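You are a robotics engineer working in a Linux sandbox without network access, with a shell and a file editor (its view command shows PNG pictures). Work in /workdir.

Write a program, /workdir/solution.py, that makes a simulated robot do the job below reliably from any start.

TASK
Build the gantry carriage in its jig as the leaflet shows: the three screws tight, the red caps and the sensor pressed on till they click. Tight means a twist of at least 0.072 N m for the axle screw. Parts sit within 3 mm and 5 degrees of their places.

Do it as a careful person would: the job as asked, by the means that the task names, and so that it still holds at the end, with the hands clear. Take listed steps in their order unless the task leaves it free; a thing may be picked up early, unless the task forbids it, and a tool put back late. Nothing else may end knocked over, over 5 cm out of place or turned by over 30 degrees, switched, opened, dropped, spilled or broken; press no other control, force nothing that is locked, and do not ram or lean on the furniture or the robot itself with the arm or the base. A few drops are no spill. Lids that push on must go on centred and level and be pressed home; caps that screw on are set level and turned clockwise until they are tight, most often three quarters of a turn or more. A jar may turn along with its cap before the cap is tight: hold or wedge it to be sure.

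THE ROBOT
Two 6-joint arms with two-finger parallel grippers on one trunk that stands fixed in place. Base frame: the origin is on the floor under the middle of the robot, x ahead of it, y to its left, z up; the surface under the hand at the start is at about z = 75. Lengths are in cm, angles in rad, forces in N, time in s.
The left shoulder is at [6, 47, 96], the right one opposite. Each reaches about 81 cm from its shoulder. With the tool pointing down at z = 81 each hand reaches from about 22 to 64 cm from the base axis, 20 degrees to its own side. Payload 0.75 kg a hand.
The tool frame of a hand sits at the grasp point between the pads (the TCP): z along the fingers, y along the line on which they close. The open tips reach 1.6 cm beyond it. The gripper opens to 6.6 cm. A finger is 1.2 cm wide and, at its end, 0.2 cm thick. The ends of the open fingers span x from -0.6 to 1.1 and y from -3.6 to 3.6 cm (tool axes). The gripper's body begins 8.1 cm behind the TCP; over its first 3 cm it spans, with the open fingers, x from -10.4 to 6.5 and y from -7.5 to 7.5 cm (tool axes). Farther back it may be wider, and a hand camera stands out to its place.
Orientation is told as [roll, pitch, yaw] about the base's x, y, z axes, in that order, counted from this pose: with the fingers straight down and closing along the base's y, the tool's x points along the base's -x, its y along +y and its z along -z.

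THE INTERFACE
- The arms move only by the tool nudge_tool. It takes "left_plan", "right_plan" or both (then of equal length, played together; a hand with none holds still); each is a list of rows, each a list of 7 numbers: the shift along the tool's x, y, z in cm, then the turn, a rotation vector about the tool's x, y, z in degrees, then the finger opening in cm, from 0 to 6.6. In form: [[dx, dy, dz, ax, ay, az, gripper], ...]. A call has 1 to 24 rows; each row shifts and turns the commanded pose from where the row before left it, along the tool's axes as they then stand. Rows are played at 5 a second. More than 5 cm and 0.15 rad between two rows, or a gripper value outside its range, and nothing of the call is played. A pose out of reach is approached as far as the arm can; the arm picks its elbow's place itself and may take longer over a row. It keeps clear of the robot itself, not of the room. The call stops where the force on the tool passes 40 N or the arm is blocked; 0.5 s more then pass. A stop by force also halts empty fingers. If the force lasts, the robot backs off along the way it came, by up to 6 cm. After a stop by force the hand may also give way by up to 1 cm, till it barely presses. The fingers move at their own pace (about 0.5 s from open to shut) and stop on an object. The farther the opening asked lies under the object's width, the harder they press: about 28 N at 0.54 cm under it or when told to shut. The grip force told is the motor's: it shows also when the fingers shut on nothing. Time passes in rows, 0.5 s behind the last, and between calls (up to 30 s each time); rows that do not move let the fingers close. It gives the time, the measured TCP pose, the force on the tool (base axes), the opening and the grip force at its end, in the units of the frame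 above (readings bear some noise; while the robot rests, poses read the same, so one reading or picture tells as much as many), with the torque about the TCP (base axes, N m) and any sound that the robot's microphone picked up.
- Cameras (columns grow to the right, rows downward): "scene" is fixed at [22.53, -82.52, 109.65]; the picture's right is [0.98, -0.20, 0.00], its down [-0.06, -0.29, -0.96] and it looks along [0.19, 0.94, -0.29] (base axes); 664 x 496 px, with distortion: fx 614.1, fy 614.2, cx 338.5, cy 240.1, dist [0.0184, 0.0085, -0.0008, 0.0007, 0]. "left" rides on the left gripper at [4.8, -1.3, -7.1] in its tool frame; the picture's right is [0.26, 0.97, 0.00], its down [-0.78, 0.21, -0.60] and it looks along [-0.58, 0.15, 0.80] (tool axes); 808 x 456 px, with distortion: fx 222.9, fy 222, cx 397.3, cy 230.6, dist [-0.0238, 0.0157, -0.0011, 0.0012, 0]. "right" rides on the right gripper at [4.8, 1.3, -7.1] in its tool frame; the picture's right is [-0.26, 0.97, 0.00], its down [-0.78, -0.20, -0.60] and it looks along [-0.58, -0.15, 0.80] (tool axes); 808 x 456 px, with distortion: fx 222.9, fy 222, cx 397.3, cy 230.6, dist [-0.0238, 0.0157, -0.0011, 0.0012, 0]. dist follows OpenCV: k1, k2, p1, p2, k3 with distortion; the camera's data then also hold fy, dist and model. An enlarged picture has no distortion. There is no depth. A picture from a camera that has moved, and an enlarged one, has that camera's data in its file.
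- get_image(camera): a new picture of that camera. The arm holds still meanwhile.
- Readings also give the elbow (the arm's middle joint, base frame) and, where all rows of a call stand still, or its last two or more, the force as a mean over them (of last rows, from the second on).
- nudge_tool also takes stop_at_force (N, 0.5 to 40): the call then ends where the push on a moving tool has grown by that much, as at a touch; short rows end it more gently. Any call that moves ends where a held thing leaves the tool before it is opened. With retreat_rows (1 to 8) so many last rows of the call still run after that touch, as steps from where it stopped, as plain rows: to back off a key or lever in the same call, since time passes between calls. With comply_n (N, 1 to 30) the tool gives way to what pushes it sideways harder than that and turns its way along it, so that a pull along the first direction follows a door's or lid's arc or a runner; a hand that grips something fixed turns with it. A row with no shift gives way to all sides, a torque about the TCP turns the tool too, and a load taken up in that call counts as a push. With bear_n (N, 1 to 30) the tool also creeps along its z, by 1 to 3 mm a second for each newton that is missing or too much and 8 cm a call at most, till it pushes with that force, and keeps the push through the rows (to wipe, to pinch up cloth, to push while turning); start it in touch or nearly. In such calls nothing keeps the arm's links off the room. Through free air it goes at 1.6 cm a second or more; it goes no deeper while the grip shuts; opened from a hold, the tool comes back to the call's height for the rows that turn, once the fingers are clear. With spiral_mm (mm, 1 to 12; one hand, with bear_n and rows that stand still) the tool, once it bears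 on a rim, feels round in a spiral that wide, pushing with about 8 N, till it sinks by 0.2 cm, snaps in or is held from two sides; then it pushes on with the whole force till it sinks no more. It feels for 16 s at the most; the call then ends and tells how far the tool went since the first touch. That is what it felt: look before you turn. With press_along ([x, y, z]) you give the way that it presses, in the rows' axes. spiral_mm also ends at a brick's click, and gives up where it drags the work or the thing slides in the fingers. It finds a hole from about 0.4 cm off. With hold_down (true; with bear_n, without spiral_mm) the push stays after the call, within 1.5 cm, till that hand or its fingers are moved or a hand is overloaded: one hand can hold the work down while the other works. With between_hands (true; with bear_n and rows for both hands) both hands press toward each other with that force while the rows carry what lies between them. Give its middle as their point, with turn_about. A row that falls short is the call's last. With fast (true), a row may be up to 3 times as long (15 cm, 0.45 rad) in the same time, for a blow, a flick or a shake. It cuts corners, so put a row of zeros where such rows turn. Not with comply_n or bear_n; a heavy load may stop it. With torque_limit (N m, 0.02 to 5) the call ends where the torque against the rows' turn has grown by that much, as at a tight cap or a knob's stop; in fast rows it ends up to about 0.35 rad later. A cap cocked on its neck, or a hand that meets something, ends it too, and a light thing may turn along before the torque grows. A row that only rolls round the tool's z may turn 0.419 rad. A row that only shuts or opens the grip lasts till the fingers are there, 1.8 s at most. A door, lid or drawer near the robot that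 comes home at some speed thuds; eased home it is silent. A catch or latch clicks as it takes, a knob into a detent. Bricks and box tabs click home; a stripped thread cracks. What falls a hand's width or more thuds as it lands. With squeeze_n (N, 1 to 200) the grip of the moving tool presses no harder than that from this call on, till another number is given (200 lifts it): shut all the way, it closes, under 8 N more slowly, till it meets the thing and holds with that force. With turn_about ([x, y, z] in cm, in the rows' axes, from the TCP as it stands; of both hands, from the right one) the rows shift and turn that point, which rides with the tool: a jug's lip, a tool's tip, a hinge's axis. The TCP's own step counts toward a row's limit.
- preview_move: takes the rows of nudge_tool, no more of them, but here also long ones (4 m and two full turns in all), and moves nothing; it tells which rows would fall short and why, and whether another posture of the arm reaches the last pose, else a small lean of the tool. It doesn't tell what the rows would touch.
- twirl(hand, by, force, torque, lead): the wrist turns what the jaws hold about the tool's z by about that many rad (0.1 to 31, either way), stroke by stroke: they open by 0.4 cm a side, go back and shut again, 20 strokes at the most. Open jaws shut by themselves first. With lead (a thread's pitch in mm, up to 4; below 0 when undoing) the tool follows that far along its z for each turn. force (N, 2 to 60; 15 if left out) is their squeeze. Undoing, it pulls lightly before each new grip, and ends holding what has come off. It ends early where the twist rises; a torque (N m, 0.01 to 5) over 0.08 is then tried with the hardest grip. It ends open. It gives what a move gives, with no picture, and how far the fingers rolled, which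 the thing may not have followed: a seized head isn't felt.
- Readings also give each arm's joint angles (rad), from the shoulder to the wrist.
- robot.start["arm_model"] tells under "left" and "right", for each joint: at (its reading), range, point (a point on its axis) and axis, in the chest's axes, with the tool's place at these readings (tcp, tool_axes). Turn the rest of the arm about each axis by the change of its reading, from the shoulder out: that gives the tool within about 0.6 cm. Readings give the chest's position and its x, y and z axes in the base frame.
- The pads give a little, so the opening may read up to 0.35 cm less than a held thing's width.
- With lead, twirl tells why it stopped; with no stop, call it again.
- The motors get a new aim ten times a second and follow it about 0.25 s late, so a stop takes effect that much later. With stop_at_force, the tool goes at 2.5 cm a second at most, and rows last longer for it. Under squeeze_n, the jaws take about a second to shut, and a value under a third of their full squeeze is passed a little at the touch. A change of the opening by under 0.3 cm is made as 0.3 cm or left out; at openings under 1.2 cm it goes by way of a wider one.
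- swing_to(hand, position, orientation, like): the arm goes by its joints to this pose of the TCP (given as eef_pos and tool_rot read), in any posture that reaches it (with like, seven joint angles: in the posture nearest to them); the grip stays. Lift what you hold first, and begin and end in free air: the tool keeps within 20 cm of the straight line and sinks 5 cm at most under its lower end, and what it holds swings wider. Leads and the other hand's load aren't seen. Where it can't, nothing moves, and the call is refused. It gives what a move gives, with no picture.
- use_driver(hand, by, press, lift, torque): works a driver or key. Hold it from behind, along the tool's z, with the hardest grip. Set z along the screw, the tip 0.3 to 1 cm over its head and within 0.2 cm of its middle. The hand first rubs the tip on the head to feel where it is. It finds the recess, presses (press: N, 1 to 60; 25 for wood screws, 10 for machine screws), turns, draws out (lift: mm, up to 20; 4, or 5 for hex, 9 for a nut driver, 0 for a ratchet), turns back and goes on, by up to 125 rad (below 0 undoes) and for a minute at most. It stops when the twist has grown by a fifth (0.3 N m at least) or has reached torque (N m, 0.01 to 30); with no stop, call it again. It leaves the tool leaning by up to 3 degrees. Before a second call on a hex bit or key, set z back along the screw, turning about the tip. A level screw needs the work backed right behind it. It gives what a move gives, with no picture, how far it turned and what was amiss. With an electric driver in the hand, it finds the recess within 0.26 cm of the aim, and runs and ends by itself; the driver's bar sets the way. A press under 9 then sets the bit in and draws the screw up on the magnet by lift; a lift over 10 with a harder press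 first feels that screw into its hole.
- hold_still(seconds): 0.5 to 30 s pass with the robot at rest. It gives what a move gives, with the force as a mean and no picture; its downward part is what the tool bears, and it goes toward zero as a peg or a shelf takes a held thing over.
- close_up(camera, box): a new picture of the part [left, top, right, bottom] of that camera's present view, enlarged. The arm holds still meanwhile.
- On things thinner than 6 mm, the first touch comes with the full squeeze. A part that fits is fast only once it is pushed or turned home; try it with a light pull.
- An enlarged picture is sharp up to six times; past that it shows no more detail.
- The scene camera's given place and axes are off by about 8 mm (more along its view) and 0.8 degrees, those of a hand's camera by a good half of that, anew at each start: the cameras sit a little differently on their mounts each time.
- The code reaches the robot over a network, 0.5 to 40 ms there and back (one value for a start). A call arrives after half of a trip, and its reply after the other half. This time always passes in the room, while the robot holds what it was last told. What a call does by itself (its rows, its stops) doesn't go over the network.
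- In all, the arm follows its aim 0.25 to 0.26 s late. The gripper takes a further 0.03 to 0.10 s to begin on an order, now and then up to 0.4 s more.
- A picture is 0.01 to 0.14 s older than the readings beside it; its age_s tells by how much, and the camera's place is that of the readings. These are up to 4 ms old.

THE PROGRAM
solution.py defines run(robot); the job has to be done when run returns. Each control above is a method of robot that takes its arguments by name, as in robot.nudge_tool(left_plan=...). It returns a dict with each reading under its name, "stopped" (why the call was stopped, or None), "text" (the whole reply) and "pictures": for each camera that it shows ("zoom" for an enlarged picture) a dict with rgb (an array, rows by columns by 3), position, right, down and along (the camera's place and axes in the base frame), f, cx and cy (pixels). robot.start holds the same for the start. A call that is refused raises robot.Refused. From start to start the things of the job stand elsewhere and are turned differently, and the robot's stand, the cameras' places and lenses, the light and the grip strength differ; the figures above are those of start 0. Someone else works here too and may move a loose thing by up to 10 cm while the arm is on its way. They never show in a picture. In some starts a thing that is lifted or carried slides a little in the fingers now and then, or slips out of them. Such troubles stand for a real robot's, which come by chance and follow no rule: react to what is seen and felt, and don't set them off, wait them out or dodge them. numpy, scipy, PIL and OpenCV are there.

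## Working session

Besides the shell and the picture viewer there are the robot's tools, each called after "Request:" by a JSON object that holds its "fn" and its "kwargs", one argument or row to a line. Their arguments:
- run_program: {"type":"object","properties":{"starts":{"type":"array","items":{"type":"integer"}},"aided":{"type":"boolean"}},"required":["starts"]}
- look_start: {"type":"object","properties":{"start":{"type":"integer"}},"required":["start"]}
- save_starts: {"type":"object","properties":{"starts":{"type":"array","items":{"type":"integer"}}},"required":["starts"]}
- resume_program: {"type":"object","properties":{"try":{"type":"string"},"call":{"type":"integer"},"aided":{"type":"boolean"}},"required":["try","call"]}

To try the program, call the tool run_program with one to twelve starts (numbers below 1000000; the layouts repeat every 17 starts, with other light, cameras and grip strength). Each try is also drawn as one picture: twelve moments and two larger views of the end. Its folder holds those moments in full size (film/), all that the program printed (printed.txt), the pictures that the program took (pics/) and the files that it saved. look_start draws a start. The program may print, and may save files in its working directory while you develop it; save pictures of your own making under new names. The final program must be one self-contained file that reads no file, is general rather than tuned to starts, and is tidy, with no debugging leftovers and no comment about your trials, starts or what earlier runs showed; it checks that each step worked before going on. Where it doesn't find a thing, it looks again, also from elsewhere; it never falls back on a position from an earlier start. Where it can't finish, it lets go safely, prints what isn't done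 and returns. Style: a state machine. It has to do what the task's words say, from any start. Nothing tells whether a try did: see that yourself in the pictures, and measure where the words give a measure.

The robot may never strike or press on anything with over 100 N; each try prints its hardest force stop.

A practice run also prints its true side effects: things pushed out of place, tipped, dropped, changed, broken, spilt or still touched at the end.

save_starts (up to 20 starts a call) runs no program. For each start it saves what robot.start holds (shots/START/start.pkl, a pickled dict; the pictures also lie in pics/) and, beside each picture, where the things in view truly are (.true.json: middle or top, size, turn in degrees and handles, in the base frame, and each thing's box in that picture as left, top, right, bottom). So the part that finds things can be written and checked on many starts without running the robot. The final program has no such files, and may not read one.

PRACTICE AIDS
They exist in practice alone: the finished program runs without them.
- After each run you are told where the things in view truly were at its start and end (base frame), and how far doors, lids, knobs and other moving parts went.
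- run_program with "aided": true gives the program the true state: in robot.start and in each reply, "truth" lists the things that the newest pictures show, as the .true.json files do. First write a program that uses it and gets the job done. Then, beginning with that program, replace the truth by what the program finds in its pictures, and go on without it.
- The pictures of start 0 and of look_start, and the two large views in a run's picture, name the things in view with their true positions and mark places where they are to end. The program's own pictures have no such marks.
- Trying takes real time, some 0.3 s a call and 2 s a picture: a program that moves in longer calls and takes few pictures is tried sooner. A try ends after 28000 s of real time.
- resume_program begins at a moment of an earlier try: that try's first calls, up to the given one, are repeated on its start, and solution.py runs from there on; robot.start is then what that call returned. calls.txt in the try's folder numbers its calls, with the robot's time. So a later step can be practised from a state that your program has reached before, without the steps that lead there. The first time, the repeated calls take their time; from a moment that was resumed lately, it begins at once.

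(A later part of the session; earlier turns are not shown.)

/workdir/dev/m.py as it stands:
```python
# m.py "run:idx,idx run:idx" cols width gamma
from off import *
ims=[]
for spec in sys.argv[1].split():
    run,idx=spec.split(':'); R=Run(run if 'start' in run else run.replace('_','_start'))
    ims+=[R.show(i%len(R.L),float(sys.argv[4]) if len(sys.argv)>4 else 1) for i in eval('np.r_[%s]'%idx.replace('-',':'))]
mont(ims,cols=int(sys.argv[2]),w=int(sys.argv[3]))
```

View /workdir/v/a.png

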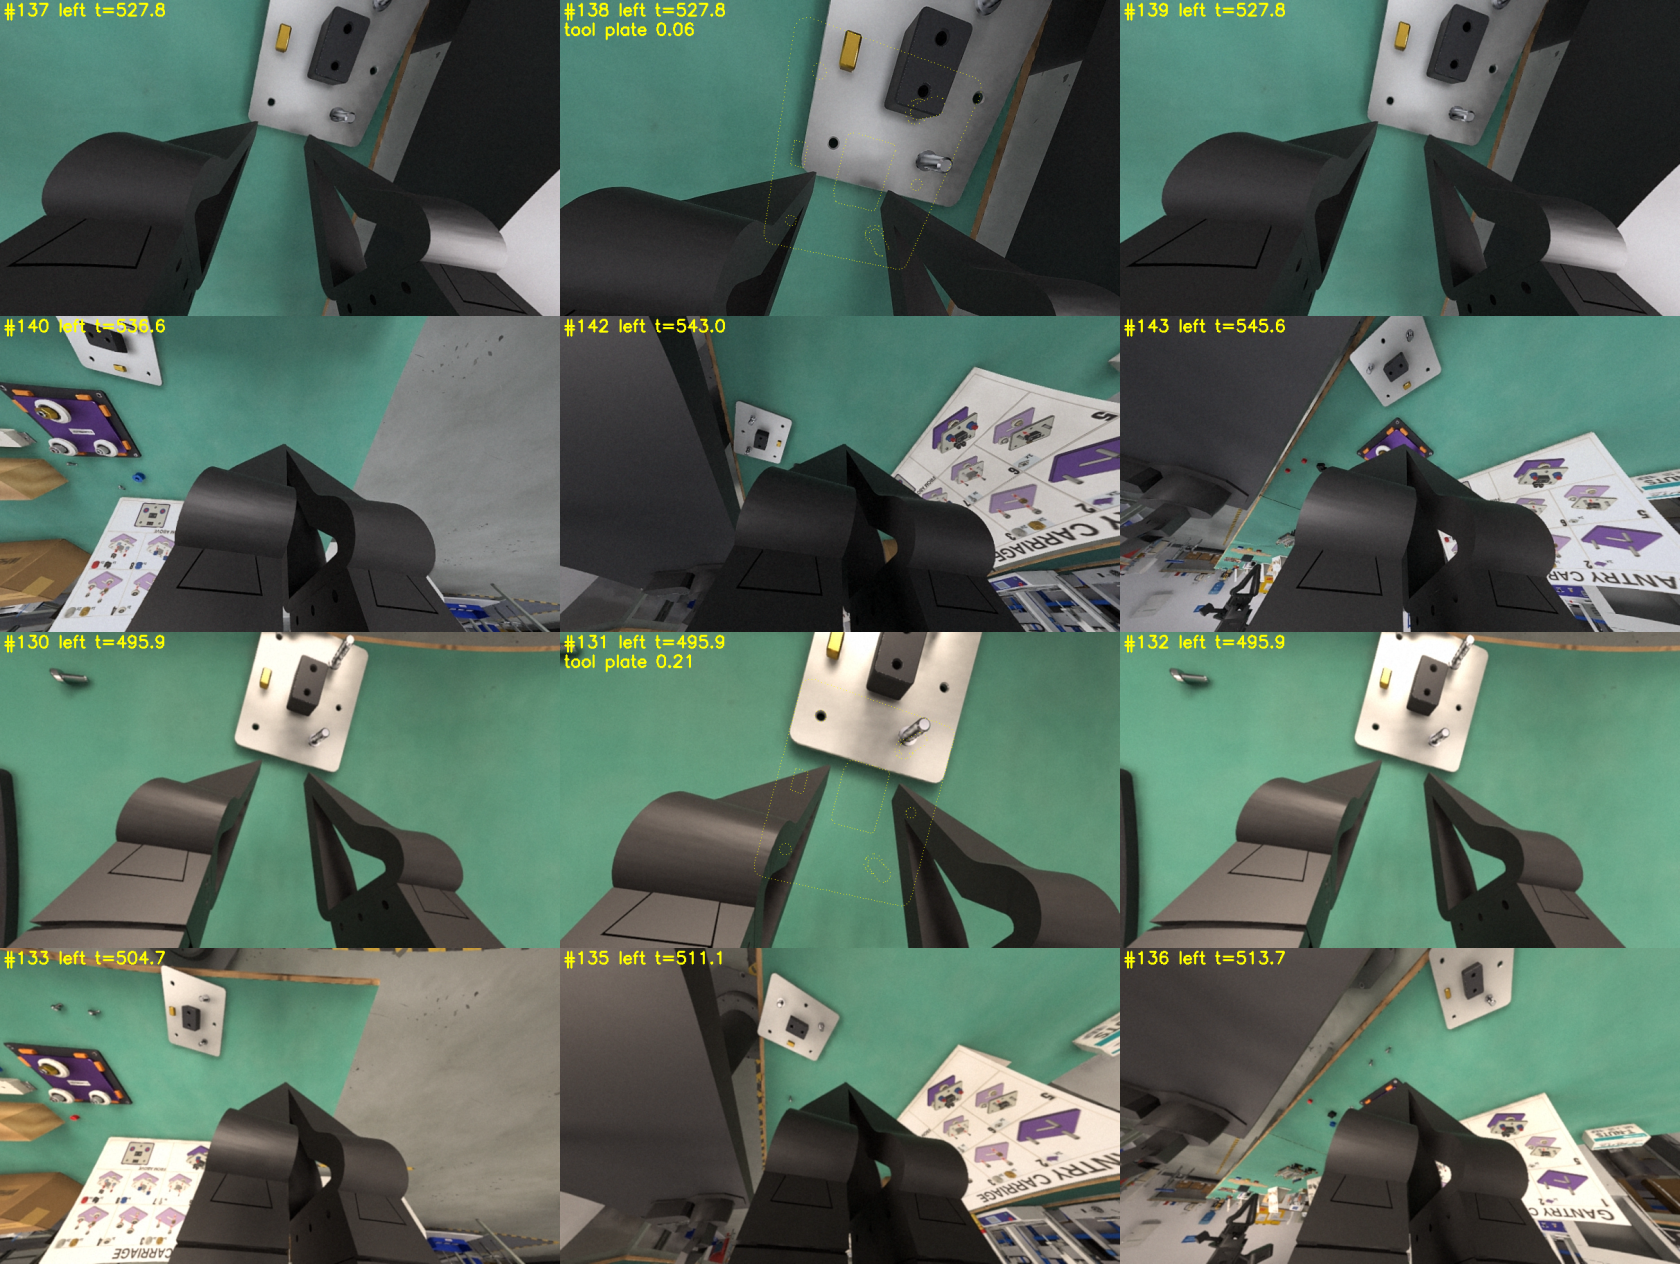

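```bash
cd /workdir/runs; echo == 180; awk '/^RETURN_DRIVER/{f=1} f' 063_start180/log.txt | grep -v "way \[" | cut -c1-170 | head -50; echo == 191; grep -v "pic #\|way \[\|  step \|identify\|edges" 063_start191/log.txt | cut -c1-190 | head -64
```

```text
== 180
RETURN_DRIVER call 689 t 785.7 w 1093 
      pic #187
    driver 0.83 [-0.48 -0.11  0.2 ] [-0.09  0.15  0.34]
      step [ 0.2  -2.55 -1.94] [-0.44  0.07 -0.93] None [0. 1. 0.]
      step [-0.39  1.06  0.13] [ 0.06  0.27 -0.34] None [-2.6 -1.5  0.4]
      step [0.04 0.96 0.43] [-0.18  0.26  0.05] None [ 0.9 -0.1 -4.6]
      step [-0.42 -1.13 -0.62] [-0.3   0.39 -0.47] 0 [-0.3  0.6  1.2]
      step [-0.66 -0.82 -0.32] [-0.19  0.39 -0.31] 0 [-0.3 -0.5  0.4]
      step [-3.05 -0.26 -4.48] [-0.05  1.24 -0.4 ] 0 [-3.7 -1.6  6.2]
      step [-3.71 -0.44 -7.43] [-0.37  1.4  -0.35] 0 [-5.9 -2.4  8.2]
      step [-5.63  0.24 -7.51] [-0.07  0.98 -0.23] 0 [ 0.5 -1.6  0.1]
      pic #188
    driver 0.68 [-3.2  -3.38  0.06] [0.63 0.75 2.71]
putting the electric driver back: the electric driver cannot be made out
RECOVER call 707 t 802.8 w 1109 
RECOVER_DRIVER call 707 t 802.8 w 1109 
NEXT_STEP call 707 t 802.8 w 1109 
TAKE_DRIVER call 707 t 802.8 w 1109 
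      pic #189
    driver 0.66 [-1.54 -3.21 -0.13] [0.63 0.25 1.79]
taking the electric driver: the electric driver cannot be made out
RECOVER call 710 t 805.0 w 1111 
RECOVER_DRIVER call 710 t 805.0 w 1111 
NEXT_STEP call 710 t 805.0 w 1111 
TAKE_DRIVER call 710 t 805.0 w 1111 
      pic #190
    driver 0.67 [-3.74 -2.85 -0.01] [0.92 1.23 1.8 ]
taking the electric driver: the electric driver cannot be made out
RECOVER call 713 t 807.2 w 1113 
RECOVER_DRIVER call 713 t 807.2 w 1113 
NEXT_STEP call 713 t 807.2 w 1113 
TAKE_DRIVER call 713 t 807.2 w 1114 
      pic #191
    driver 0.72 [-0.86 -3.99  0.28] [ 0.42 -0.2   2.37]
      step [0.32 0.37 0.45] [-0.16 -0.01  0.22] None [-2.5 -1.8 -0.7]
    gripped 4.42 [ 0.34 -1.63  0.12]
taking the electric driver: the electric driver was not gripped
RECOVER call 719 t 813.5 w 1119 
RECOVER_DRIVER call 719 t 813.5 w 1119 
NEXT_STEP call 722 t 817.1 w 1121 
TAKE_DRIVER call 722 t 817.1 w 1121 
      pic #192
    driver 0.70 [-2.28 -1.99  0.13] [1.51 0.69 2.65]
    gripped 4.4 [-0.94 -3.15  1.56]
taking the electric driver: the electric driver was not gripped
RECOVER call 727 t 822.5 w 1126 
RECOVER_DRIVER call 727 t 822.5 w 1126 
NEXT_STEP call 730 t 826.1 w 1128 
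TAKE_DRIVER call 730 t 826.1 w 1128 
      pic #193
== 191
PREPARE call 0 t 0 w 0 
parts [4, 2, 3, 1, 3, 2, 2, 1]
NEXT_STEP call 142 t 150.2 w 179 
CLEAR call 142 t 150.2 w 179 
    move left axle screw RELAY rough 14.7 [44.42 -4.25 75.26] [41.14 35.65 75.26] tilts [38, 38]
APPROACH call 142 t 150.2 w 184 
    located 0.54 [ -3.56 -11.65   0.  ]
NEXT_STEP call 154 t 159.1 w 202 
CLEAR call 154 t 159.1 w 202 
SEARCH call 154 t 159.1 w 202 
parts [3, 2, 3, 1, 4, 2, 2, 1]
NEXT_STEP call 237 t 251.7 w 289 
CLEAR call 237 t 251.7 w 289 
SEARCH call 237 t 251.7 w 289 
parts [3, 2, 3, 1, 4, 2, 2, 1]
NEXT_STEP call 333 t 341.0 w 380 
CLEAR call 333 t 341.0 w 380 
    move right axle screw RELAY rough 7.4 [44.4  -4.37 75.26] [38.03 -9.5  75.26] tilts [15, 15]
APPROACH call 333 t 341.0 w 383 
    located 0.77 [1.37 2.23 1.53]
    located 0.71 [ 0.08 -0.03  0.03]
PICK call 342 t 352.2 w 396 
    felt 0.65 [-4.35  1.2  -6.51]
    gripped 0.0 [2.37 1.61 6.43]
laying the parts ready: the axle screw was not gripped
RECOVER call 355 t 362.3 w 404 
NEXT_STEP call 362 t 365.8 w 411 
CLEAR call 362 t 365.8 w 411 
    move right axle screw RELAY rough 7.2 [44.84 -3.58 75.26] [ 49.23 -36.15  75.26] tilts [6, 6]
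APPROACH call 362 t 365.8 w 414 
    located 0.95 [-0.35  0.1   0.  ]
    located 0.94 [-0.29 -0.01  0.18]
PICK call 370 t 378.2 w 425 
    felt -0.03 [1.73 1.29 0.29]
    gripped 0.8 [0.75 0.94 1.19]
SET_DOWN call 382 t 388.0 w 431 
NEXT_STEP call 391 t 399.1 w 441 
CLEAR call 391 t 399.1 w 441 
    move left idler cap RELAY rough 3.4 [57.25  1.55 75.04] [40.44 36.   75.04] tilts [36, 36]
APPROACH call 391 t 399.1 w 445 
    located 1.00 [ 1.84 -2.47  0.84]
PICK call 400 t 412.6 w 456 
    felt -0.05 [ 0.63 -1.34  0.46]
    gripped 1.3 [-3.23  0.83  0.71]
SET_DOWN call 413 t 423.8 w 464 
NEXT_STEP call 422 t 437.7 w 477 
CLEAR call 422 t 437.7 w 477 
STEP_DONE call 422 t 437.7 w 480 
NEXT_STEP call 422 t 437.7 w 480 
PLAN call 422 t 437.7 w 480 lower round spacer on the rear left post
    move left round spacer FIT  1.7 [57.73 42.38 75.04] [47.67 10.3  76.44] tilts [10, 10]
APPROACH call 422 t 437.7 w 480 
    located 0.92 [-0.31 -0.64  2.89]
PICK call 427 t 445.7 w 487 
    gripped 1.46 [ 0.09 -0.47  0.21]
    held 0.91 [-1.18  0.11 -0.34] [ 0.27 -0.03  0.22]
FIT call 435 t 451.9 w 492 
    held 0.83 [ 0.02 -0.02 -0.09] [0.01 0.04 0.11]
    unmoved 0.84
    support 0.94 [ 1.42 -1.38  1.66] [ 0.16 -0.36  0.11]
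      wobble [ 0.29 -0.8   2.39] [-0.08 -0.45  0.2 ] [-2.1  1.4  2.2]
      wobble [ 0.9  -0.69  3.04] [ 0.32 -0.28 -0.03] [ 5.6 -5.8 -0.2]
      wobble [-0.  -0.3 -0.8] [ 0.4  -0.29  0.05] [-0.2  0.4  9. ]
    attempts 1 stays above -1.195005568644092
```

```bash
cd /workdir/runs; grep -n "driver 0\.\|^TAKE_DRIVER\|^LIFT_DR" 063_start180/log.txt | head -8 | cut -c1-120; grep -h -A3 "^TAKE_DRIVER" 06[13]_*/log.txt | grep "driver 0" | awk '{printf "%s ", $2}'; echo; awk '/^TAKE_DRIVER/{f=1} f' 063_start180/log.txt | grep -m1 "pic #"; sed -n '/^CLEAR call 142/,/^SEARCH/p' 063_start191/log.txt | cut -c1-130;  sed -n '/^APPROACH call 333/,/^CLEAR/p' 063_start191/log.txt | cut -c1-130; grep -n "identify.*\[4[45]\.[0-9]* *-[3-7]" 063_start191/log.txt | head -20
```

```text
703:TAKE_DRIVER call 615 t 719.0 w 916 
706:    driver 0.98 [ 1.14 -0.64  0.51] [ 0.19 -1.3   0.24]
709:LIFT_DRIVER call 621 t 727.8 w 923 
711:    driver 0.82 [-1.71  0.67 -0.47] [ 0.21  0.8  -0.12]
718:    driver 0.94 [ 0.26 -0.21 -0.02] [-0.07 -0.07 -0.1 ]
747:    driver 0.96 [-0.26 -0.51  0.32] [-0.17  0.12  0.29]
775:    driver 0.96 [1.16 0.11 0.02] [ 0.01 -0.34  0.12]
802:    driver 0.83 [-0.48 -0.11  0.2 ] [-0.09  0.15  0.34]
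0.99 0.98 0.98 0.98 0.99 0.98 0.99 0.98 0.66 0.67 0.72 0.70 0.72 0.98 0.99 0.98 0.99 0.98 0.98 
      pic #179
CLEAR call 142 t 150.2 w 179 
    move left axle screw RELAY rough 14.7 [44.42 -4.25 75.26] [41.14 35.65 75.26] tilts [38, 38]
APPROACH call 142 t 150.2 w 184 
      way [[29.0, 45.0, 103.0], [45.0, -4.0, 80.0], [45.0, -4.0, 80.0]] 3.5
      pic #58
      pic #59
    identify round spacer 0.00 0.51 [ 45.45 -14.42  75.54] grey
    edges 0.21 [ 0.6   2.59 -0.93]
    identify axle screw 0.40 0.25 [ 46.27 -13.83  75.43] grey
      pic #60
      pic #61
    identify round spacer 0.13 0.51 [46.71 -7.25 75.54] grey
    edges 0.30 [ 0.04 -1.97 -2.38]
    identify axle screw 0.35 0.60 [47.14 -6.78 75.43] grey
      pic #62
    edges 0.33 [-1.43 -0.7  -3.62]
    located 0.54 [ -3.56 -11.65   0.  ]
    edges 0.30 [0.89 1.9  1.87]
      pic #63
      pic #64
    identify round spacer 0.00 0.51 [ 45.45 -14.42  75.54] grey
    edges 0.19 [1.71 6.33 2.38]
    identify axle screw 0.40 0.25 [ 46.27 -13.85  75.43] grey
      pic #65
    identify round spacer 0.00 0.51 [ 45.42 -10.56  75.54] grey
    edges 0.16 [-0.09 -0.92 -1.66]
    identify axle screw 0.40 0.25 [ 46.23 -10.18  75.43] grey
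      pic #66
    identify round spacer 0.15 0.51 [46.71 -7.25 75.54] grey
    edges 0.34 [-0.14 -2.15 -3.43]
    identify axle screw 0.34 0.60 [47.14 -6.81 75.43] grey
      pic #67
NEXT_STEP call 154 t 159.1 w 202 
CLEAR call 154 t 159.1 w 202 
SEARCH call 154 t 159.1 w 202 
APPROACH call 333 t 341.0 w 383 
      way [[29.0, -45.0, 103.0], [41.0, -11.0, 82.0], [46.0, -6.0, 80.0]] 3.5
      pic #135
      pic #136
      pic #137
    identify round spacer 0.31 0.29 [47.66 -7.89 75.54] grey
    edges 0.20 [-0.5   1.04 -1.93]
    identify axle screw 0.44 0.36 [47.65 -7.22 75.43] grey
      pic #138
    edges 0.77 [ 0.34 -0.9   1.53]
    located 0.77 [1.37 2.23 1.53]
    edges 0.38 [-2.1   3.58 -4.21]
      step [-0.38  0.92  0.72] [ 0.1  -0.01  0.02] None [-10.  -10.    2.1]
      pic #139
    edges 0.71 [-0.28  0.14  0.03]
    located 0.71 [ 0.08 -0.03  0.03]
    edges 0.29 [ 1.29 -2.93  4.56]
PICK call 342 t 352.2 w 396 
      step [-0.31  0.03 -2.7 ] [-0.03 -0.25 -0.29] None [-11.1  -8.8   5.6]
      step [-1.59 -0.5  -2.92] [-0.23 -0.12 -0.  ] None [4.3 2.9 2. ]
      step [-4.64 -0.01 -2.2 ] [-0.57  0.46  0.19] None [9.9 7.6 1.4]
      step [-4.22  1.2  -1.81] [-0.54  0.33  0.59] 5 [10.3  8.5  5.5]
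      step [-4.35  1.2  -2.5 ] [-0.6   0.43  0.5 ] 5 [6.4 3.3 6.5]
    felt 0.65 [-4.35  1.2  -6.51]
      step [-0.77 -1.12 -0.81] [-0.31  0.04  0.14] 0 [ 0.9 -0.2  0.7]
      step [ 0.48  0.06 -1.67] [ 0.28 -0.53  0.03] 0 [-6.1 -6.2 -0.2]
      step [-0.5  -0.49 -1.58] [-0.13 -0.05  0.2 ] 0 [5.2 4.2 0.6]
      step [-0.45 -0.22 -1.41] [-0.28 -0.    0.08] 0 [8.8 7.5 2.1]
      step [-3.16 -0.34 -2.21] [-0.61  0.46  0.23] 1.0000753066457164 [10.   9.5  3.2]
      step [-5.08  0.47 -1.59] [-0.74  0.7   0.61] 5 [9.9 5.6 6.6]
      step [-4.99  1.08 -2.  ] [-0.73  0.7   0.74] 5 [10.4  6.2  6.1]
    gripped 0.0 [2.37 1.61 6.43]
laying the parts ready: the axle screw was not gripped
RECOVER call 355 t 362.3 w 404 
      pic #140
      pic #141
    identify round spacer 0.24 0.27 [47.6  -7.76 75.54] grey
    edges 0.18 [-0.02 -0.91  0.04]
    identify axle screw 0.41 0.37 [48.03 -7.65 75.43] grey
      pic #142
    identify round spacer 0.34 0.58 [45.87 -3.31 75.54] grey
    identify guide wheel 0.04 0.34 [45.08 -2.64 75.59] grey
    edges 0.85 [ 0.12 -0.35  0.69]
    identify axle screw 0.85 0.81 [45.57 -3.84 75.43] grey
NEXT_STEP call 362 t 365.8 w 411 
CLEAR call 362 t 365.8 w 411 
42:    identify round spacer 0.97 0.89 [44.12 -5.91 75.54] grey
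50:    identify round spacer 0.23 0.73 [44.58 -4.97 75.54] grey
51:    identify axle screw 0.87 0.83 [44.78 -4.84 75.43] grey
129:    identify round spacer 0.29 0.75 [44.67 -4.64 75.54] grey
130:    identify axle screw 0.85 0.84 [44.81 -4.75 75.43] grey
166:    identify round spacer 0.31 0.71 [44.23 -5.77 75.54] grey
167:    identify axle screw 0.06 0.55 [44.31 -6.45 75.43] grey
184:    identify round spacer 0.10 0.79 [44.86 -7.08 75.54] grey
185:    identify axle screw 0.13 0.60 [44.85 -5.73 75.43] grey
267:    identify round spacer 0.34 0.58 [45.87 -3.31 75.54] grey
270:    identify axle screw 0.85 0.81 [45.57 -3.84 75.43] grey
```

```bash
cd /workdir/dev; python3 m.py "063_180:179,188,189,191 063_191:58,62,63,138,139,142" 3 600; grep -n "identify.* \(spacer\)\? *0\.[6-9].*\|^parts\|^SEARCH" ../runs/063_start191/log.txt | grep -v "screw\|cap\|idler\|sensor\|wheel\|plate" | cut -c1-90 | tail -22
```

```text
670:    identify round spacer 0.09 0.62 [75.76 33.07 75.54] grey
685:    identify round spacer 0.26 0.97 [29.72 -0.29 75.54] grey
700:    identify round spacer 0.25 0.73 [29.22 -1.   75.54] grey
702:parts [0, 1, 0, 1, 4, 2, 2, 1]
706:SEARCH call 794 t 857.1 w 923 
716:    identify hexagon spacer 0.97 0.99 [59.98 15.6  75.54] yellow
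720:    identify round spacer 0.24 0.92 [29.82 -0.56 75.54] grey
729:    identify round spacer 0.08 0.93 [54.   -5.96 75.54] grey
736:    identify round spacer 0.00 0.94 [29.43 -0.65 75.54] grey
747:    identify round spacer 0.09 0.92 [ 42.46 -25.78  75.54] grey
754:    identify round spacer 0.13 0.97 [ 49.52 -35.85  75.54] grey
757:    identify round spacer 0.17 0.79 [29.35 -0.03 75.54] grey
767:    identify hexagon spacer 0.05 0.62 [ 51.02 -27.62  75.54] yellow
773:    identify round spacer 0.16 0.91 [29.61 -0.6  75.54] grey
779:parts [0, 1, 0, 1, 3, 2, 2, 1]
783:SEARCH call 888 t 940.8 w 1009 
793:    identify round spacer 0.20 0.92 [29.97 -0.71 75.54] grey
798:    identify round spacer 0.13 0.95 [29.75 -0.73 75.54] grey
806:    identify round spacer 0.12 0.61 [75.73 33.   75.54] grey
818:    identify round spacer 0.32 0.75 [29.3  -0.78 75.54] grey
833:parts [0, 1, 0, 1, 4, 2, 2, 1]
837:SEARCH call 976 t 1027.0 w 1081 
```

View /workdir/v/a.png

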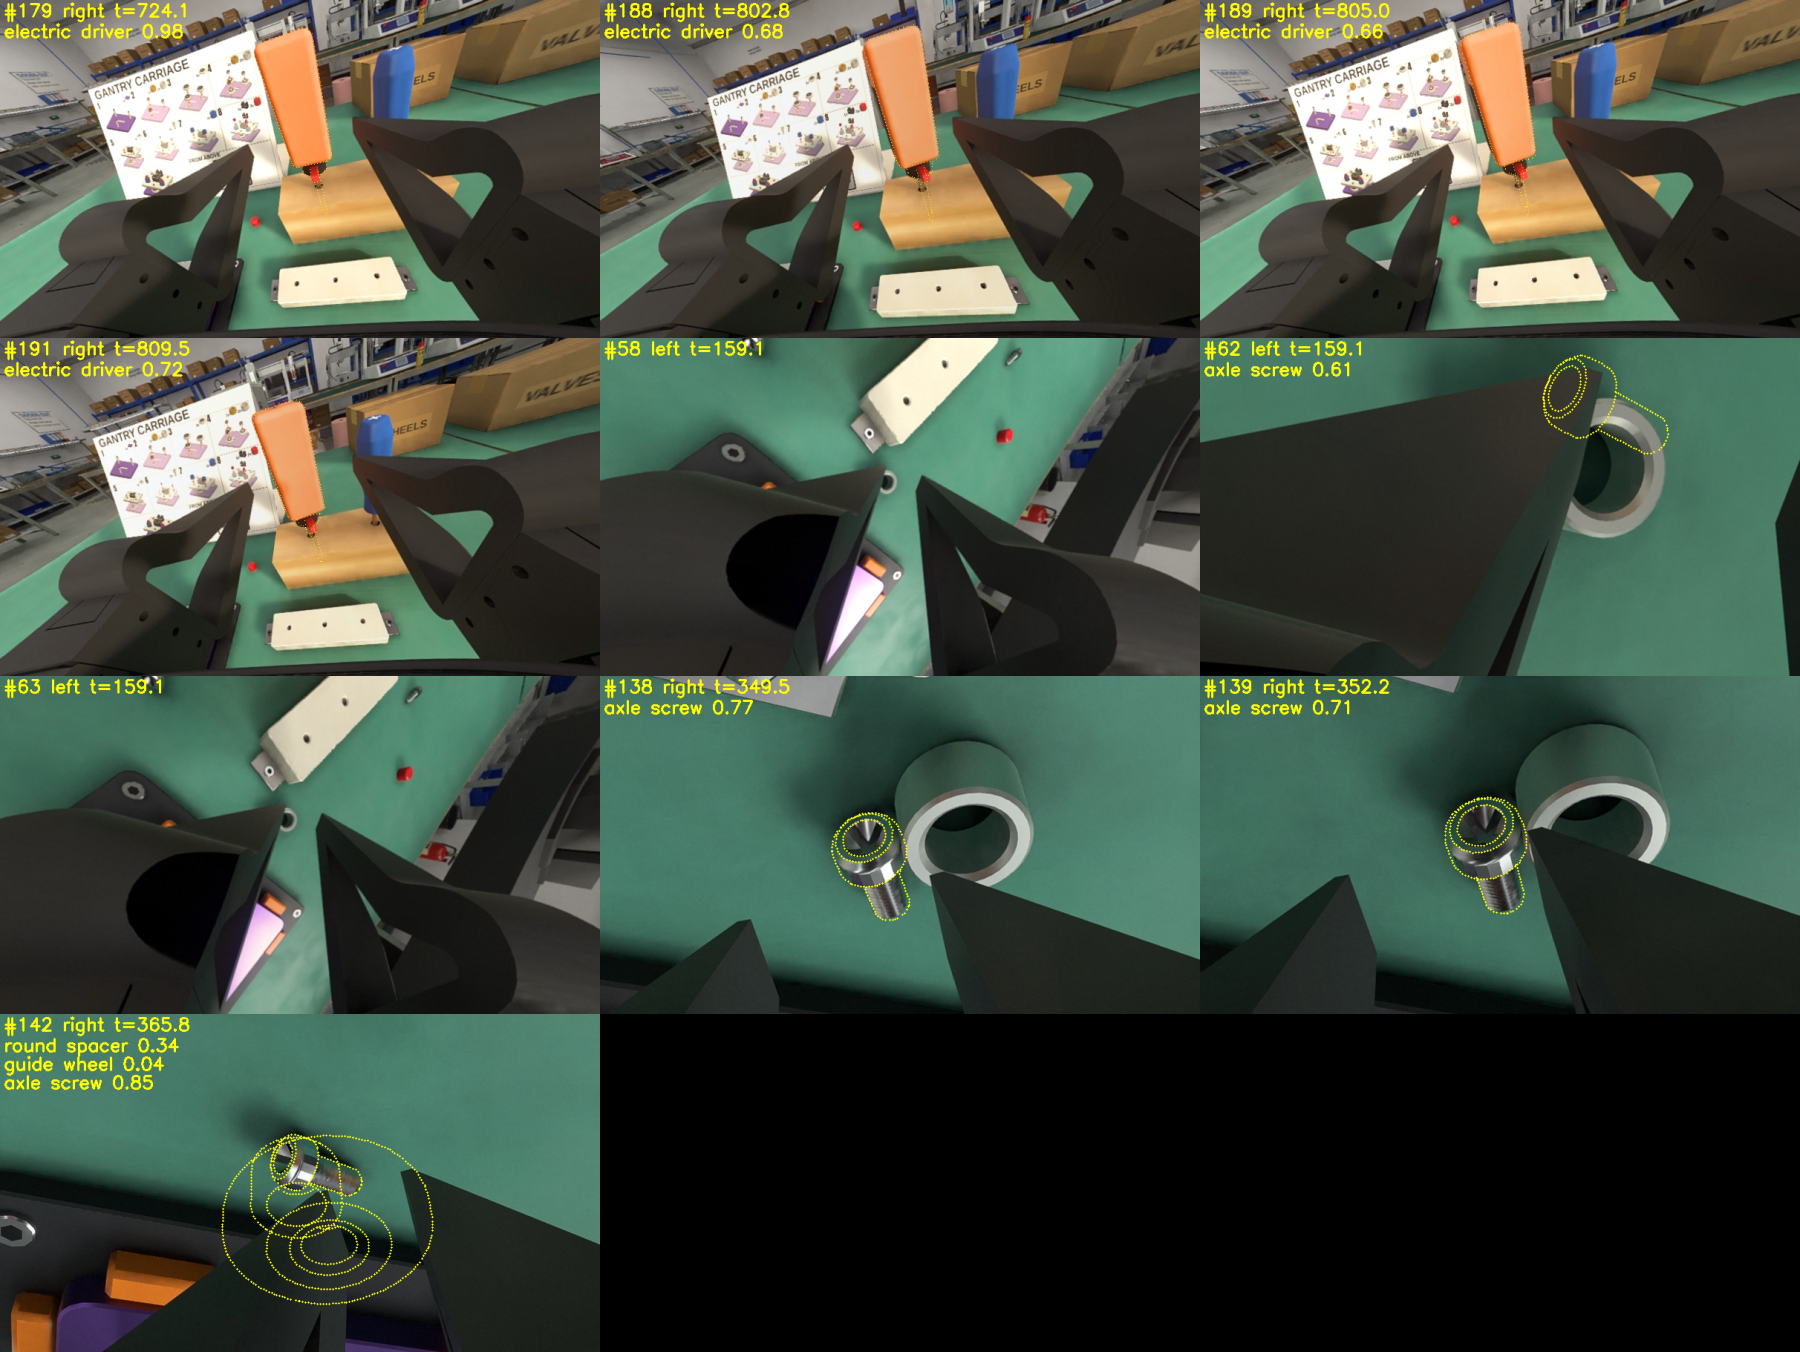

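```bash
cd /workdir/runs; echo == 196; awk '/^PLAN.*screw in the front/{f=1} f' 063_start196/log.txt | grep -v "way \[\|identify\|edges" | cut -c1-150 | head -44; grep -v "pic #\|way \[\|  step \|identify\|edges\|NEXT_STEP\|^CLEAR" 063_start196/log.txt | cut -c1-150 | head -32; grep "no move" 063_start196/log.txt | cut -c1-200
```

```text
== 196
PLAN call 579 t 718.0 w 887 axle screw in the front post
    move right axle screw RELAY rough 8.2 [59.43 -9.46 75.31] [27.72  5.15 75.31] tilts [24, 24]
APPROACH call 579 t 718.0 w 889 
      pic #161
      pic #162
    located 0.97 [-1.15  0.91  0.  ]
      step [ 0.96  0.09 -0.14] [ 0.2  -0.    0.25] None [0.3 0.3 2.2]
      pic #163
    located 0.97 [ 0.45 -0.14  0.  ]
PICK call 586 t 726.3 w 897 
      step [0.03 1.52 0.9 ] [0.55 0.33 0.39] None [-7.3 -6.2  3.3]
      step [ 0.05 -0.77  0.53] [0.04 0.4  0.23] None [-2.9 -2.4  0.3]
      step [0.29 0.72 0.55] [0.43 0.23 0.59] 5 [-10.   -6.9  11.4]
      step [ 0.08  0.78 -2.47] [-0.    0.04  0.18] 5 [-10.3  -7.2  15.2]
    felt 0.14 [ 0.08  0.78 -1.39]
      step [-1.39 -0.8  -1.39] [-0.18  0.12 -0.12] 0 [-5.4 -2.7  0.1]
      step [0.65 0.56 1.52] [-0.05 -0.36  0.38] 0 [ 7.   4.3 -1.4]
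      step [-1.55 -0.82 -2.07] [-0.2  -0.06  0.1 ] 0 [-1.5 -0.7 -1. ]
      step [-1.28 -1.64 -2.13] [-0.31  0.08 -0.2 ] 0 [4.9 3.2 0.9]
      step [-0.57 -0.01 -1.66] [-0.1   0.29 -0.15] 2.6676791987687967 [2.8 1.7 2. ]
    gripped 0.72 [-1.64 -0.01 -0.03]
      !! 597 stopped in row 3 (right hand): the held thing left the tool; the comma []
axle screw in the front post: the right arm was stopped: stopped in row 3 (right hand): the held thing left the tool; the commanded pose is now the me
RECOVER call 598 t 736.8 w 904 
      pic #164
NEXT_STEP call 603 t 740.5 w 907 
PLAN call 603 t 740.5 w 907 axle screw in the front post
    no move for []
SEARCH call 603 t 740.5 w 907 
      pic #165
      pic #166
      pic #167
      pic #168
      pic #169
      pic #170
      pic #171
      pic #172
      pic #173
      pic #174
      pic #175
      pic #176
      pic #177
      pic #178
      pic #179
PREPARE call 0 t 0 w 0 
parts [4, 2, 3, 1, 3, 2, 2, 1]
    move right axle screw RELAY rough 5.6 [ 40.12 -25.84  75.31] [ 28.02 -23.76  75.31] tilts [30, 30]
APPROACH call 139 t 152.1 w 184 
    move right axle screw RELAY rough 4.6 [48.5  -1.38 75.31] [ 28.12 -23.83  75.31] tilts [22, 22]
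APPROACH call 143 t 160.8 w 195 
    located 0.89 [-0.63  0.1   0.  ]
    located 0.97 [-0.02 -0.04  0.  ]
PICK call 152 t 177.0 w 212 
    felt 0.24 [-1.05  0.97 -2.42]
    gripped 0.0 [-2.99 -0.54 -2.94]
laying the parts ready: the axle screw was not gripped
RECOVER call 160 t 183.3 w 216 
    move right axle screw RELAY rough 5.8 [ 40.14 -25.96  75.31] [ 27.78 -23.44  75.31] tilts [33, 33]
APPROACH call 166 t 187.3 w 224 
    located 0.96 [-0.26 -0.17  0.69]
    located 0.97 [0.41 0.25 0.06]
PICK call 174 t 202.2 w 236 
    felt 0.09 [-0.57 -1.39 -0.92]
    gripped 0.78 [-1.19  0.9   1.39]
SET_DOWN call 185 t 211.7 w 244 
    move right axle screw RELAY rough 5.4 [48.44 -1.38 75.31] [ 36.01 -35.3   75.31] tilts [24, 24]
APPROACH call 194 t 222.7 w 260 
    located 0.94 [-0.34 -0.13  0.22]
    located 0.93 [ 0.2  -0.09  0.58]
PICK call 201 t 232.3 w 269 
    felt 0.01 [ 0.2   1.59 -0.05]
    gripped 0.76 [-0.16  0.19  1.19]
SET_DOWN call 211 t 240.7 w 276 
STEP_DONE call 220 t 251.3 w 288 
PLAN call 220 t 251.3 w 288 lower round spacer on the rear left post
    move right round spacer FIT  1.6 [26.81 -9.1  75.08] [43.02 -4.65 76.48] tilts [15, 15]
    no move for []
    no move for []
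    no move for []
    no move for []
    no move for []
```

```bash
cd /workdir/runs; for r in 186 203; do echo == $r; sed -n '1,/^STEP_DONE/p' 063_start$r/log.txt | grep "move \|felt\|gripped\|laying\|!!" | cut -c1-150; done; echo == 220; grep "move \|felt\|gripped\|laying\|lower\|!!" 063_start220/log.txt | cut -c1-170 | uniq | head -62
```

```text
== 186
    move right axle screw RELAY rough 27.9 [62.25 -3.6  75.23] [37.61 -9.65 75.23] tilts [43, 43]
      !! 153  ['right hand out of reach, approached as far as the arm can: row 1 (row 1: joint 2 at its end (1 is at the shoulder); short by 1.1 cm an
laying the parts ready: the right arm was stopped: it fell short
    move right axle screw RELAY rough 32.7 [62.36 -3.56 75.23] [37.65 -9.62 75.23] tilts [52, 52]
    felt 0.09 [ 0.32 -2.59 -0.86]
    gripped 0.27 [-3.38 -0.69  1.66]
laying the parts ready: the axle screw was not gripped
    move right axle screw RELAY rough 35.1 [62.34 -3.56 75.23] [37.64 -9.62 75.23] tilts [52, 52]
    move right axle screw RELAY rough 28.9 [62.67 -4.41 75.23] [37.42 -9.83 75.23] tilts [43, 43]
    felt 0.10 [ 0.8   0.57 -0.98]
    gripped 0.79 [-1.3  -1.1   1.12]
== 203
    move right axle screw RELAY rough 28.7 [62.45 -3.62 75.26] [37.63 -9.63 75.26] tilts [52, 52]
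    felt 0.10 [ 1.33 -0.49 -1.02]
    gripped 0.26 [-0.46 -0.69  2.93]
laying the parts ready: the axle screw was not gripped
    move right axle screw RELAY rough 33.3 [62.36 -3.51 75.26] [37.64 -9.62 75.26] tilts [52, 52]
    move left axle screw RELAY rough 6.7 [31.53 36.59 75.26] [38.81 35.8  75.26] tilts [30, 30]
    move right axle screw RELAY rough 23.3 [62.88 -4.09 75.26] [37.34 -9.97 75.26] tilts [52, 52]
    felt 0.07 [ 1.22 -2.14 -0.69]
    gripped 0.26 [-2.91 -0.79  2.55]
laying the parts ready: the axle screw was not gripped
    move right axle screw RELAY rough 27.0 [62.75 -4.1  75.26] [37.34 -9.96 75.26] tilts [42, 42]
      !! 288  ['right hand out of reach, approached as far as the arm can: row 2 (row 2: joint 2 at its end (1 is at the shoulder); short by 0.4 cm an
laying the parts ready: the right arm was stopped: it fell short
    move right axle screw RELAY rough 27.3 [62.94 -3.96 75.26] [37.42 -9.83 75.26] tilts [46, 46]
    felt 0.14 [ 0.23 -1.2  -1.4 ]
    gripped 0.77 [-1.96 -4.58  0.34]
== 220
    move right axle screw RELAY rough 32.1 [62.56 -3.59 75.23] [37.63 -9.63 75.23] tilts [52, 52]
    felt 0.06 [ 1.9  -1.8  -0.56]
    gripped 0.22 [-2.1  -0.46  2.97]
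laying the parts ready: the axle screw was not gripped
    move right axle screw RELAY rough 33.3 [62.39 -3.62 75.23] [37.64 -9.62 75.23] tilts [52, 52]
    move right axle screw RELAY rough 24.4 [62.96 -4.01 75.23] [37.33 -9.98 75.23] tilts [43, 43]
    felt 0.14 [ 0.39  0.39 -1.42]
    gripped 0.26 [-2.69 -1.16  2.7 ]
laying the parts ready: the axle screw was not gripped
    move right axle screw RELAY rough 27.4 [62.95 -4.03 75.23] [37.33 -9.98 75.23] tilts [52, 52]
      !! 195  ['right hand out of reach, approached as far as the arm can: row 1 (row 1: joint 2 at its end (1 is at the shoulder); short by 1.2 cm and 0.017 rad)']
laying the parts ready: the right arm was stopped: it fell short
    move right axle screw RELAY rough 24.0 [63.19 -3.87 75.23] [37.35 -9.94 75.23] tilts [45, 45]
    felt 0.89 [ 1.06 -1.91 -8.92]
      !! 215 stopped in row 3 (right hand): the force on the tool passed its limit  []
laying the parts ready: the right arm was stopped: stopped in row 3 (right hand): the force on the tool passed its limit at 49 N (the readings are from after the stop); t
    move right axle screw RELAY rough 32.9 [63.28 -3.9  75.23] [37.35 -9.95 75.23] tilts [45, 45]
    felt 1.17 [ -1.41  -0.93 -11.71]
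      !! 239 stopped in row 3 (right hand): the force on the tool passed its limit  []
laying the parts ready: the right arm was stopped: stopped in row 3 (right hand): the force on the tool passed its limit at 53 N (the readings are from after the stop); t
    move right axle screw RELAY rough 23.3 [63.33 -3.8  75.23] [37.35 -9.95 75.23] tilts [49, 49]
    felt 0.64 [-1.08  0.11 -6.39]
    gripped 0.0 [-2.33 -4.57 -1.69]
laying the parts ready: the axle screw was not gripped
    move right axle screw RELAY rough 28.6 [63.17 -3.84 75.23] [37.35 -9.95 75.23] tilts [45, 45]
    felt 1.13 [ -0.89  -1.87 -11.26]
    gripped 0.0 [-0.48 -6.24 -7.54]
laying the parts ready: the axle screw was not gripped
    move right axle screw RELAY rough 31.1 [63.24 -3.88 75.23] [37.35 -9.94 75.23] tilts [45, 45]
    felt 1.15 [ -1.82  -1.36 -11.52]
      !! 394 stopped in row 2 (right hand): the force on the tool passed its limit  []
laying the parts ready: the right arm was stopped: stopped in row 2 (right hand): the force on the tool passed its limit at 48 N (the readings are from after the stop); t
      !! 398 stopped in row 3 (right hand): the force on the tool passed its limit  []
laying the parts ready: the right arm was stopped: stopped in row 3 (right hand): the force on the tool passed its limit at 42 N (the readings are from after the stop); t
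    move right axle screw RELAY rough 29.8 [63.22 -3.89 75.23] [37.35 -9.94 75.23] tilts [45, 45]
    felt 1.18 [ -0.76  -1.2  -11.8 ]
    gripped 0.0 [ 0.49 -5.52 -6.45]
laying the parts ready: the axle screw was not gripped
    move right axle screw RELAY rough 29.4 [63.22 -3.78 75.23] [37.34 -9.96 75.23] tilts [49, 49]
    felt 0.61 [ 0.01 -1.36 -6.12]
    gripped 0.0 [-2.15 -4.47 -1.43]
laying the parts ready: the axle screw was not gripped
    move right axle screw RELAY rough 25.9 [63.19 -3.89 75.23] [37.62 -9.64 75.23] tilts [45, 45]
laying the parts ready: the right hand cannot get there
    move right axle screw RELAY rough 28.4 [63.19 -3.89 75.23] [37.62 -9.64 75.23] tilts [45, 45]
laying the parts ready: the right hand cannot get there
PLAN call 561 t 615.4 w 662 lower round spacer on the rear left post
    move left round spacer FIT  1.5 [47.55 34.22 75.01] [48.4  10.11 76.41] tilts [20, 20]
lower round spacer on the rear left post: the right hand has no free way
PLAN call 566 t 619.9 w 666 lower round spacer on the rear left post
    move left round spacer FIT  1.5 [41.89 31.87 75.01] [48.4  10.11 76.41] tilts [20, 20]
lower round spacer on the rear left post: the right hand has no free way
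PLAN call 571 t 624.6 w 671 lower round spacer on the rear left post
    move left round spacer FIT  1.5 [30.76 35.94 75.01] [48.4  10.11 76.41] tilts [20, 20]
lower round spacer on the rear left post: the right hand has no free way
PLAN call 576 t 629.2 w 676 lower round spacer on the rear left post
    move left round spacer FIT  1.6 [30.76 35.94 75.01] [48.4  10.11 76.41] tilts [20, 20]
lower round spacer on the rear left post: the right hand has no free way
PLAN call 581 t 633.9 w 680 lower round spacer on the rear left post
    move left round spacer FIT  1.6 [30.76 35.94 75.01] [48.4  10.11 76.41] tilts [20, 20]
lower round spacer on the rear left post: the right hand has no free way
PLAN call 586 t 638.7 w 684 lower round spacer on the rear left post
```

```bash
cd /workdir/dev; awk '/^PLAN.*screw in the front/{f=1} f' ../runs/063_start196/log.txt | grep -B3 "identify axle.*\[\(59\|6[01]\)\.[0-9]* *-\(9\|10\|11\)" | grep "pic\|axle" | tr '\n' ' ' | sed 's/ \+/ /g' | cut -c1-900; echo; grep -n -A22 "^APPROACH call 19[0-9]\|^APPROACH call 20[0-9]" ../runs/063_start220/log.txt | grep "pic\|step\|located" | cut -c1-120 | head -30; python3 m.py "063_196:161,163,164" 3 600
```

```text
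 pic #216 pic #217 identify axle screw 0.64 0.41 [60.26 -9.28 75.47] red pic #231 pic #232 identify axle screw 0.89 0.79 [60.31 -9.33 75.47] grey pic #309 pic #310 identify axle screw 0.90 0.78 [60.3 -9.39 75.47] grey 

174-      pic #70
175-      pic #71
177-    located 0.88 [ 0.51  0.12 -1.13]
179-      step [-1.02 -0.92 -3.95] [-0.39  1.27  0.14] None [ 0.1 -0.5  3.2]
180-      step [-0.25 -1.36 -2.3 ] [ 0.06  0.71 -0.43] None [-9.5 -7.5  3.2]
181-      pic #72
183-    located 0.90 [ 0.37 -0.44  0.02]
185-      step [-0.4  -3.97 -6.41] [-0.38  0.78 -0.23] None [-11.   -8.5   6.7]
186-      step [-0.21 -4.17 -5.84] [-0.22  0.66 -0.4 ] None [-9.6 -5.7  7.5]
187-      step [-0.85 -4.75 -6.11] [-0.76  0.85 -0.43] None [11.5 10.1  3.4]
188-      step [-0.11 -1.29 -0.87] [ 0.93 -0.05  0.15] 5 [-2.5 -2.   3.9]
189-      step [ 1.06 -1.91 -1.95] [ 1.07 -0.09 -0.86] 5 [6.9 8.3 8.2]
194-      pic #73
```

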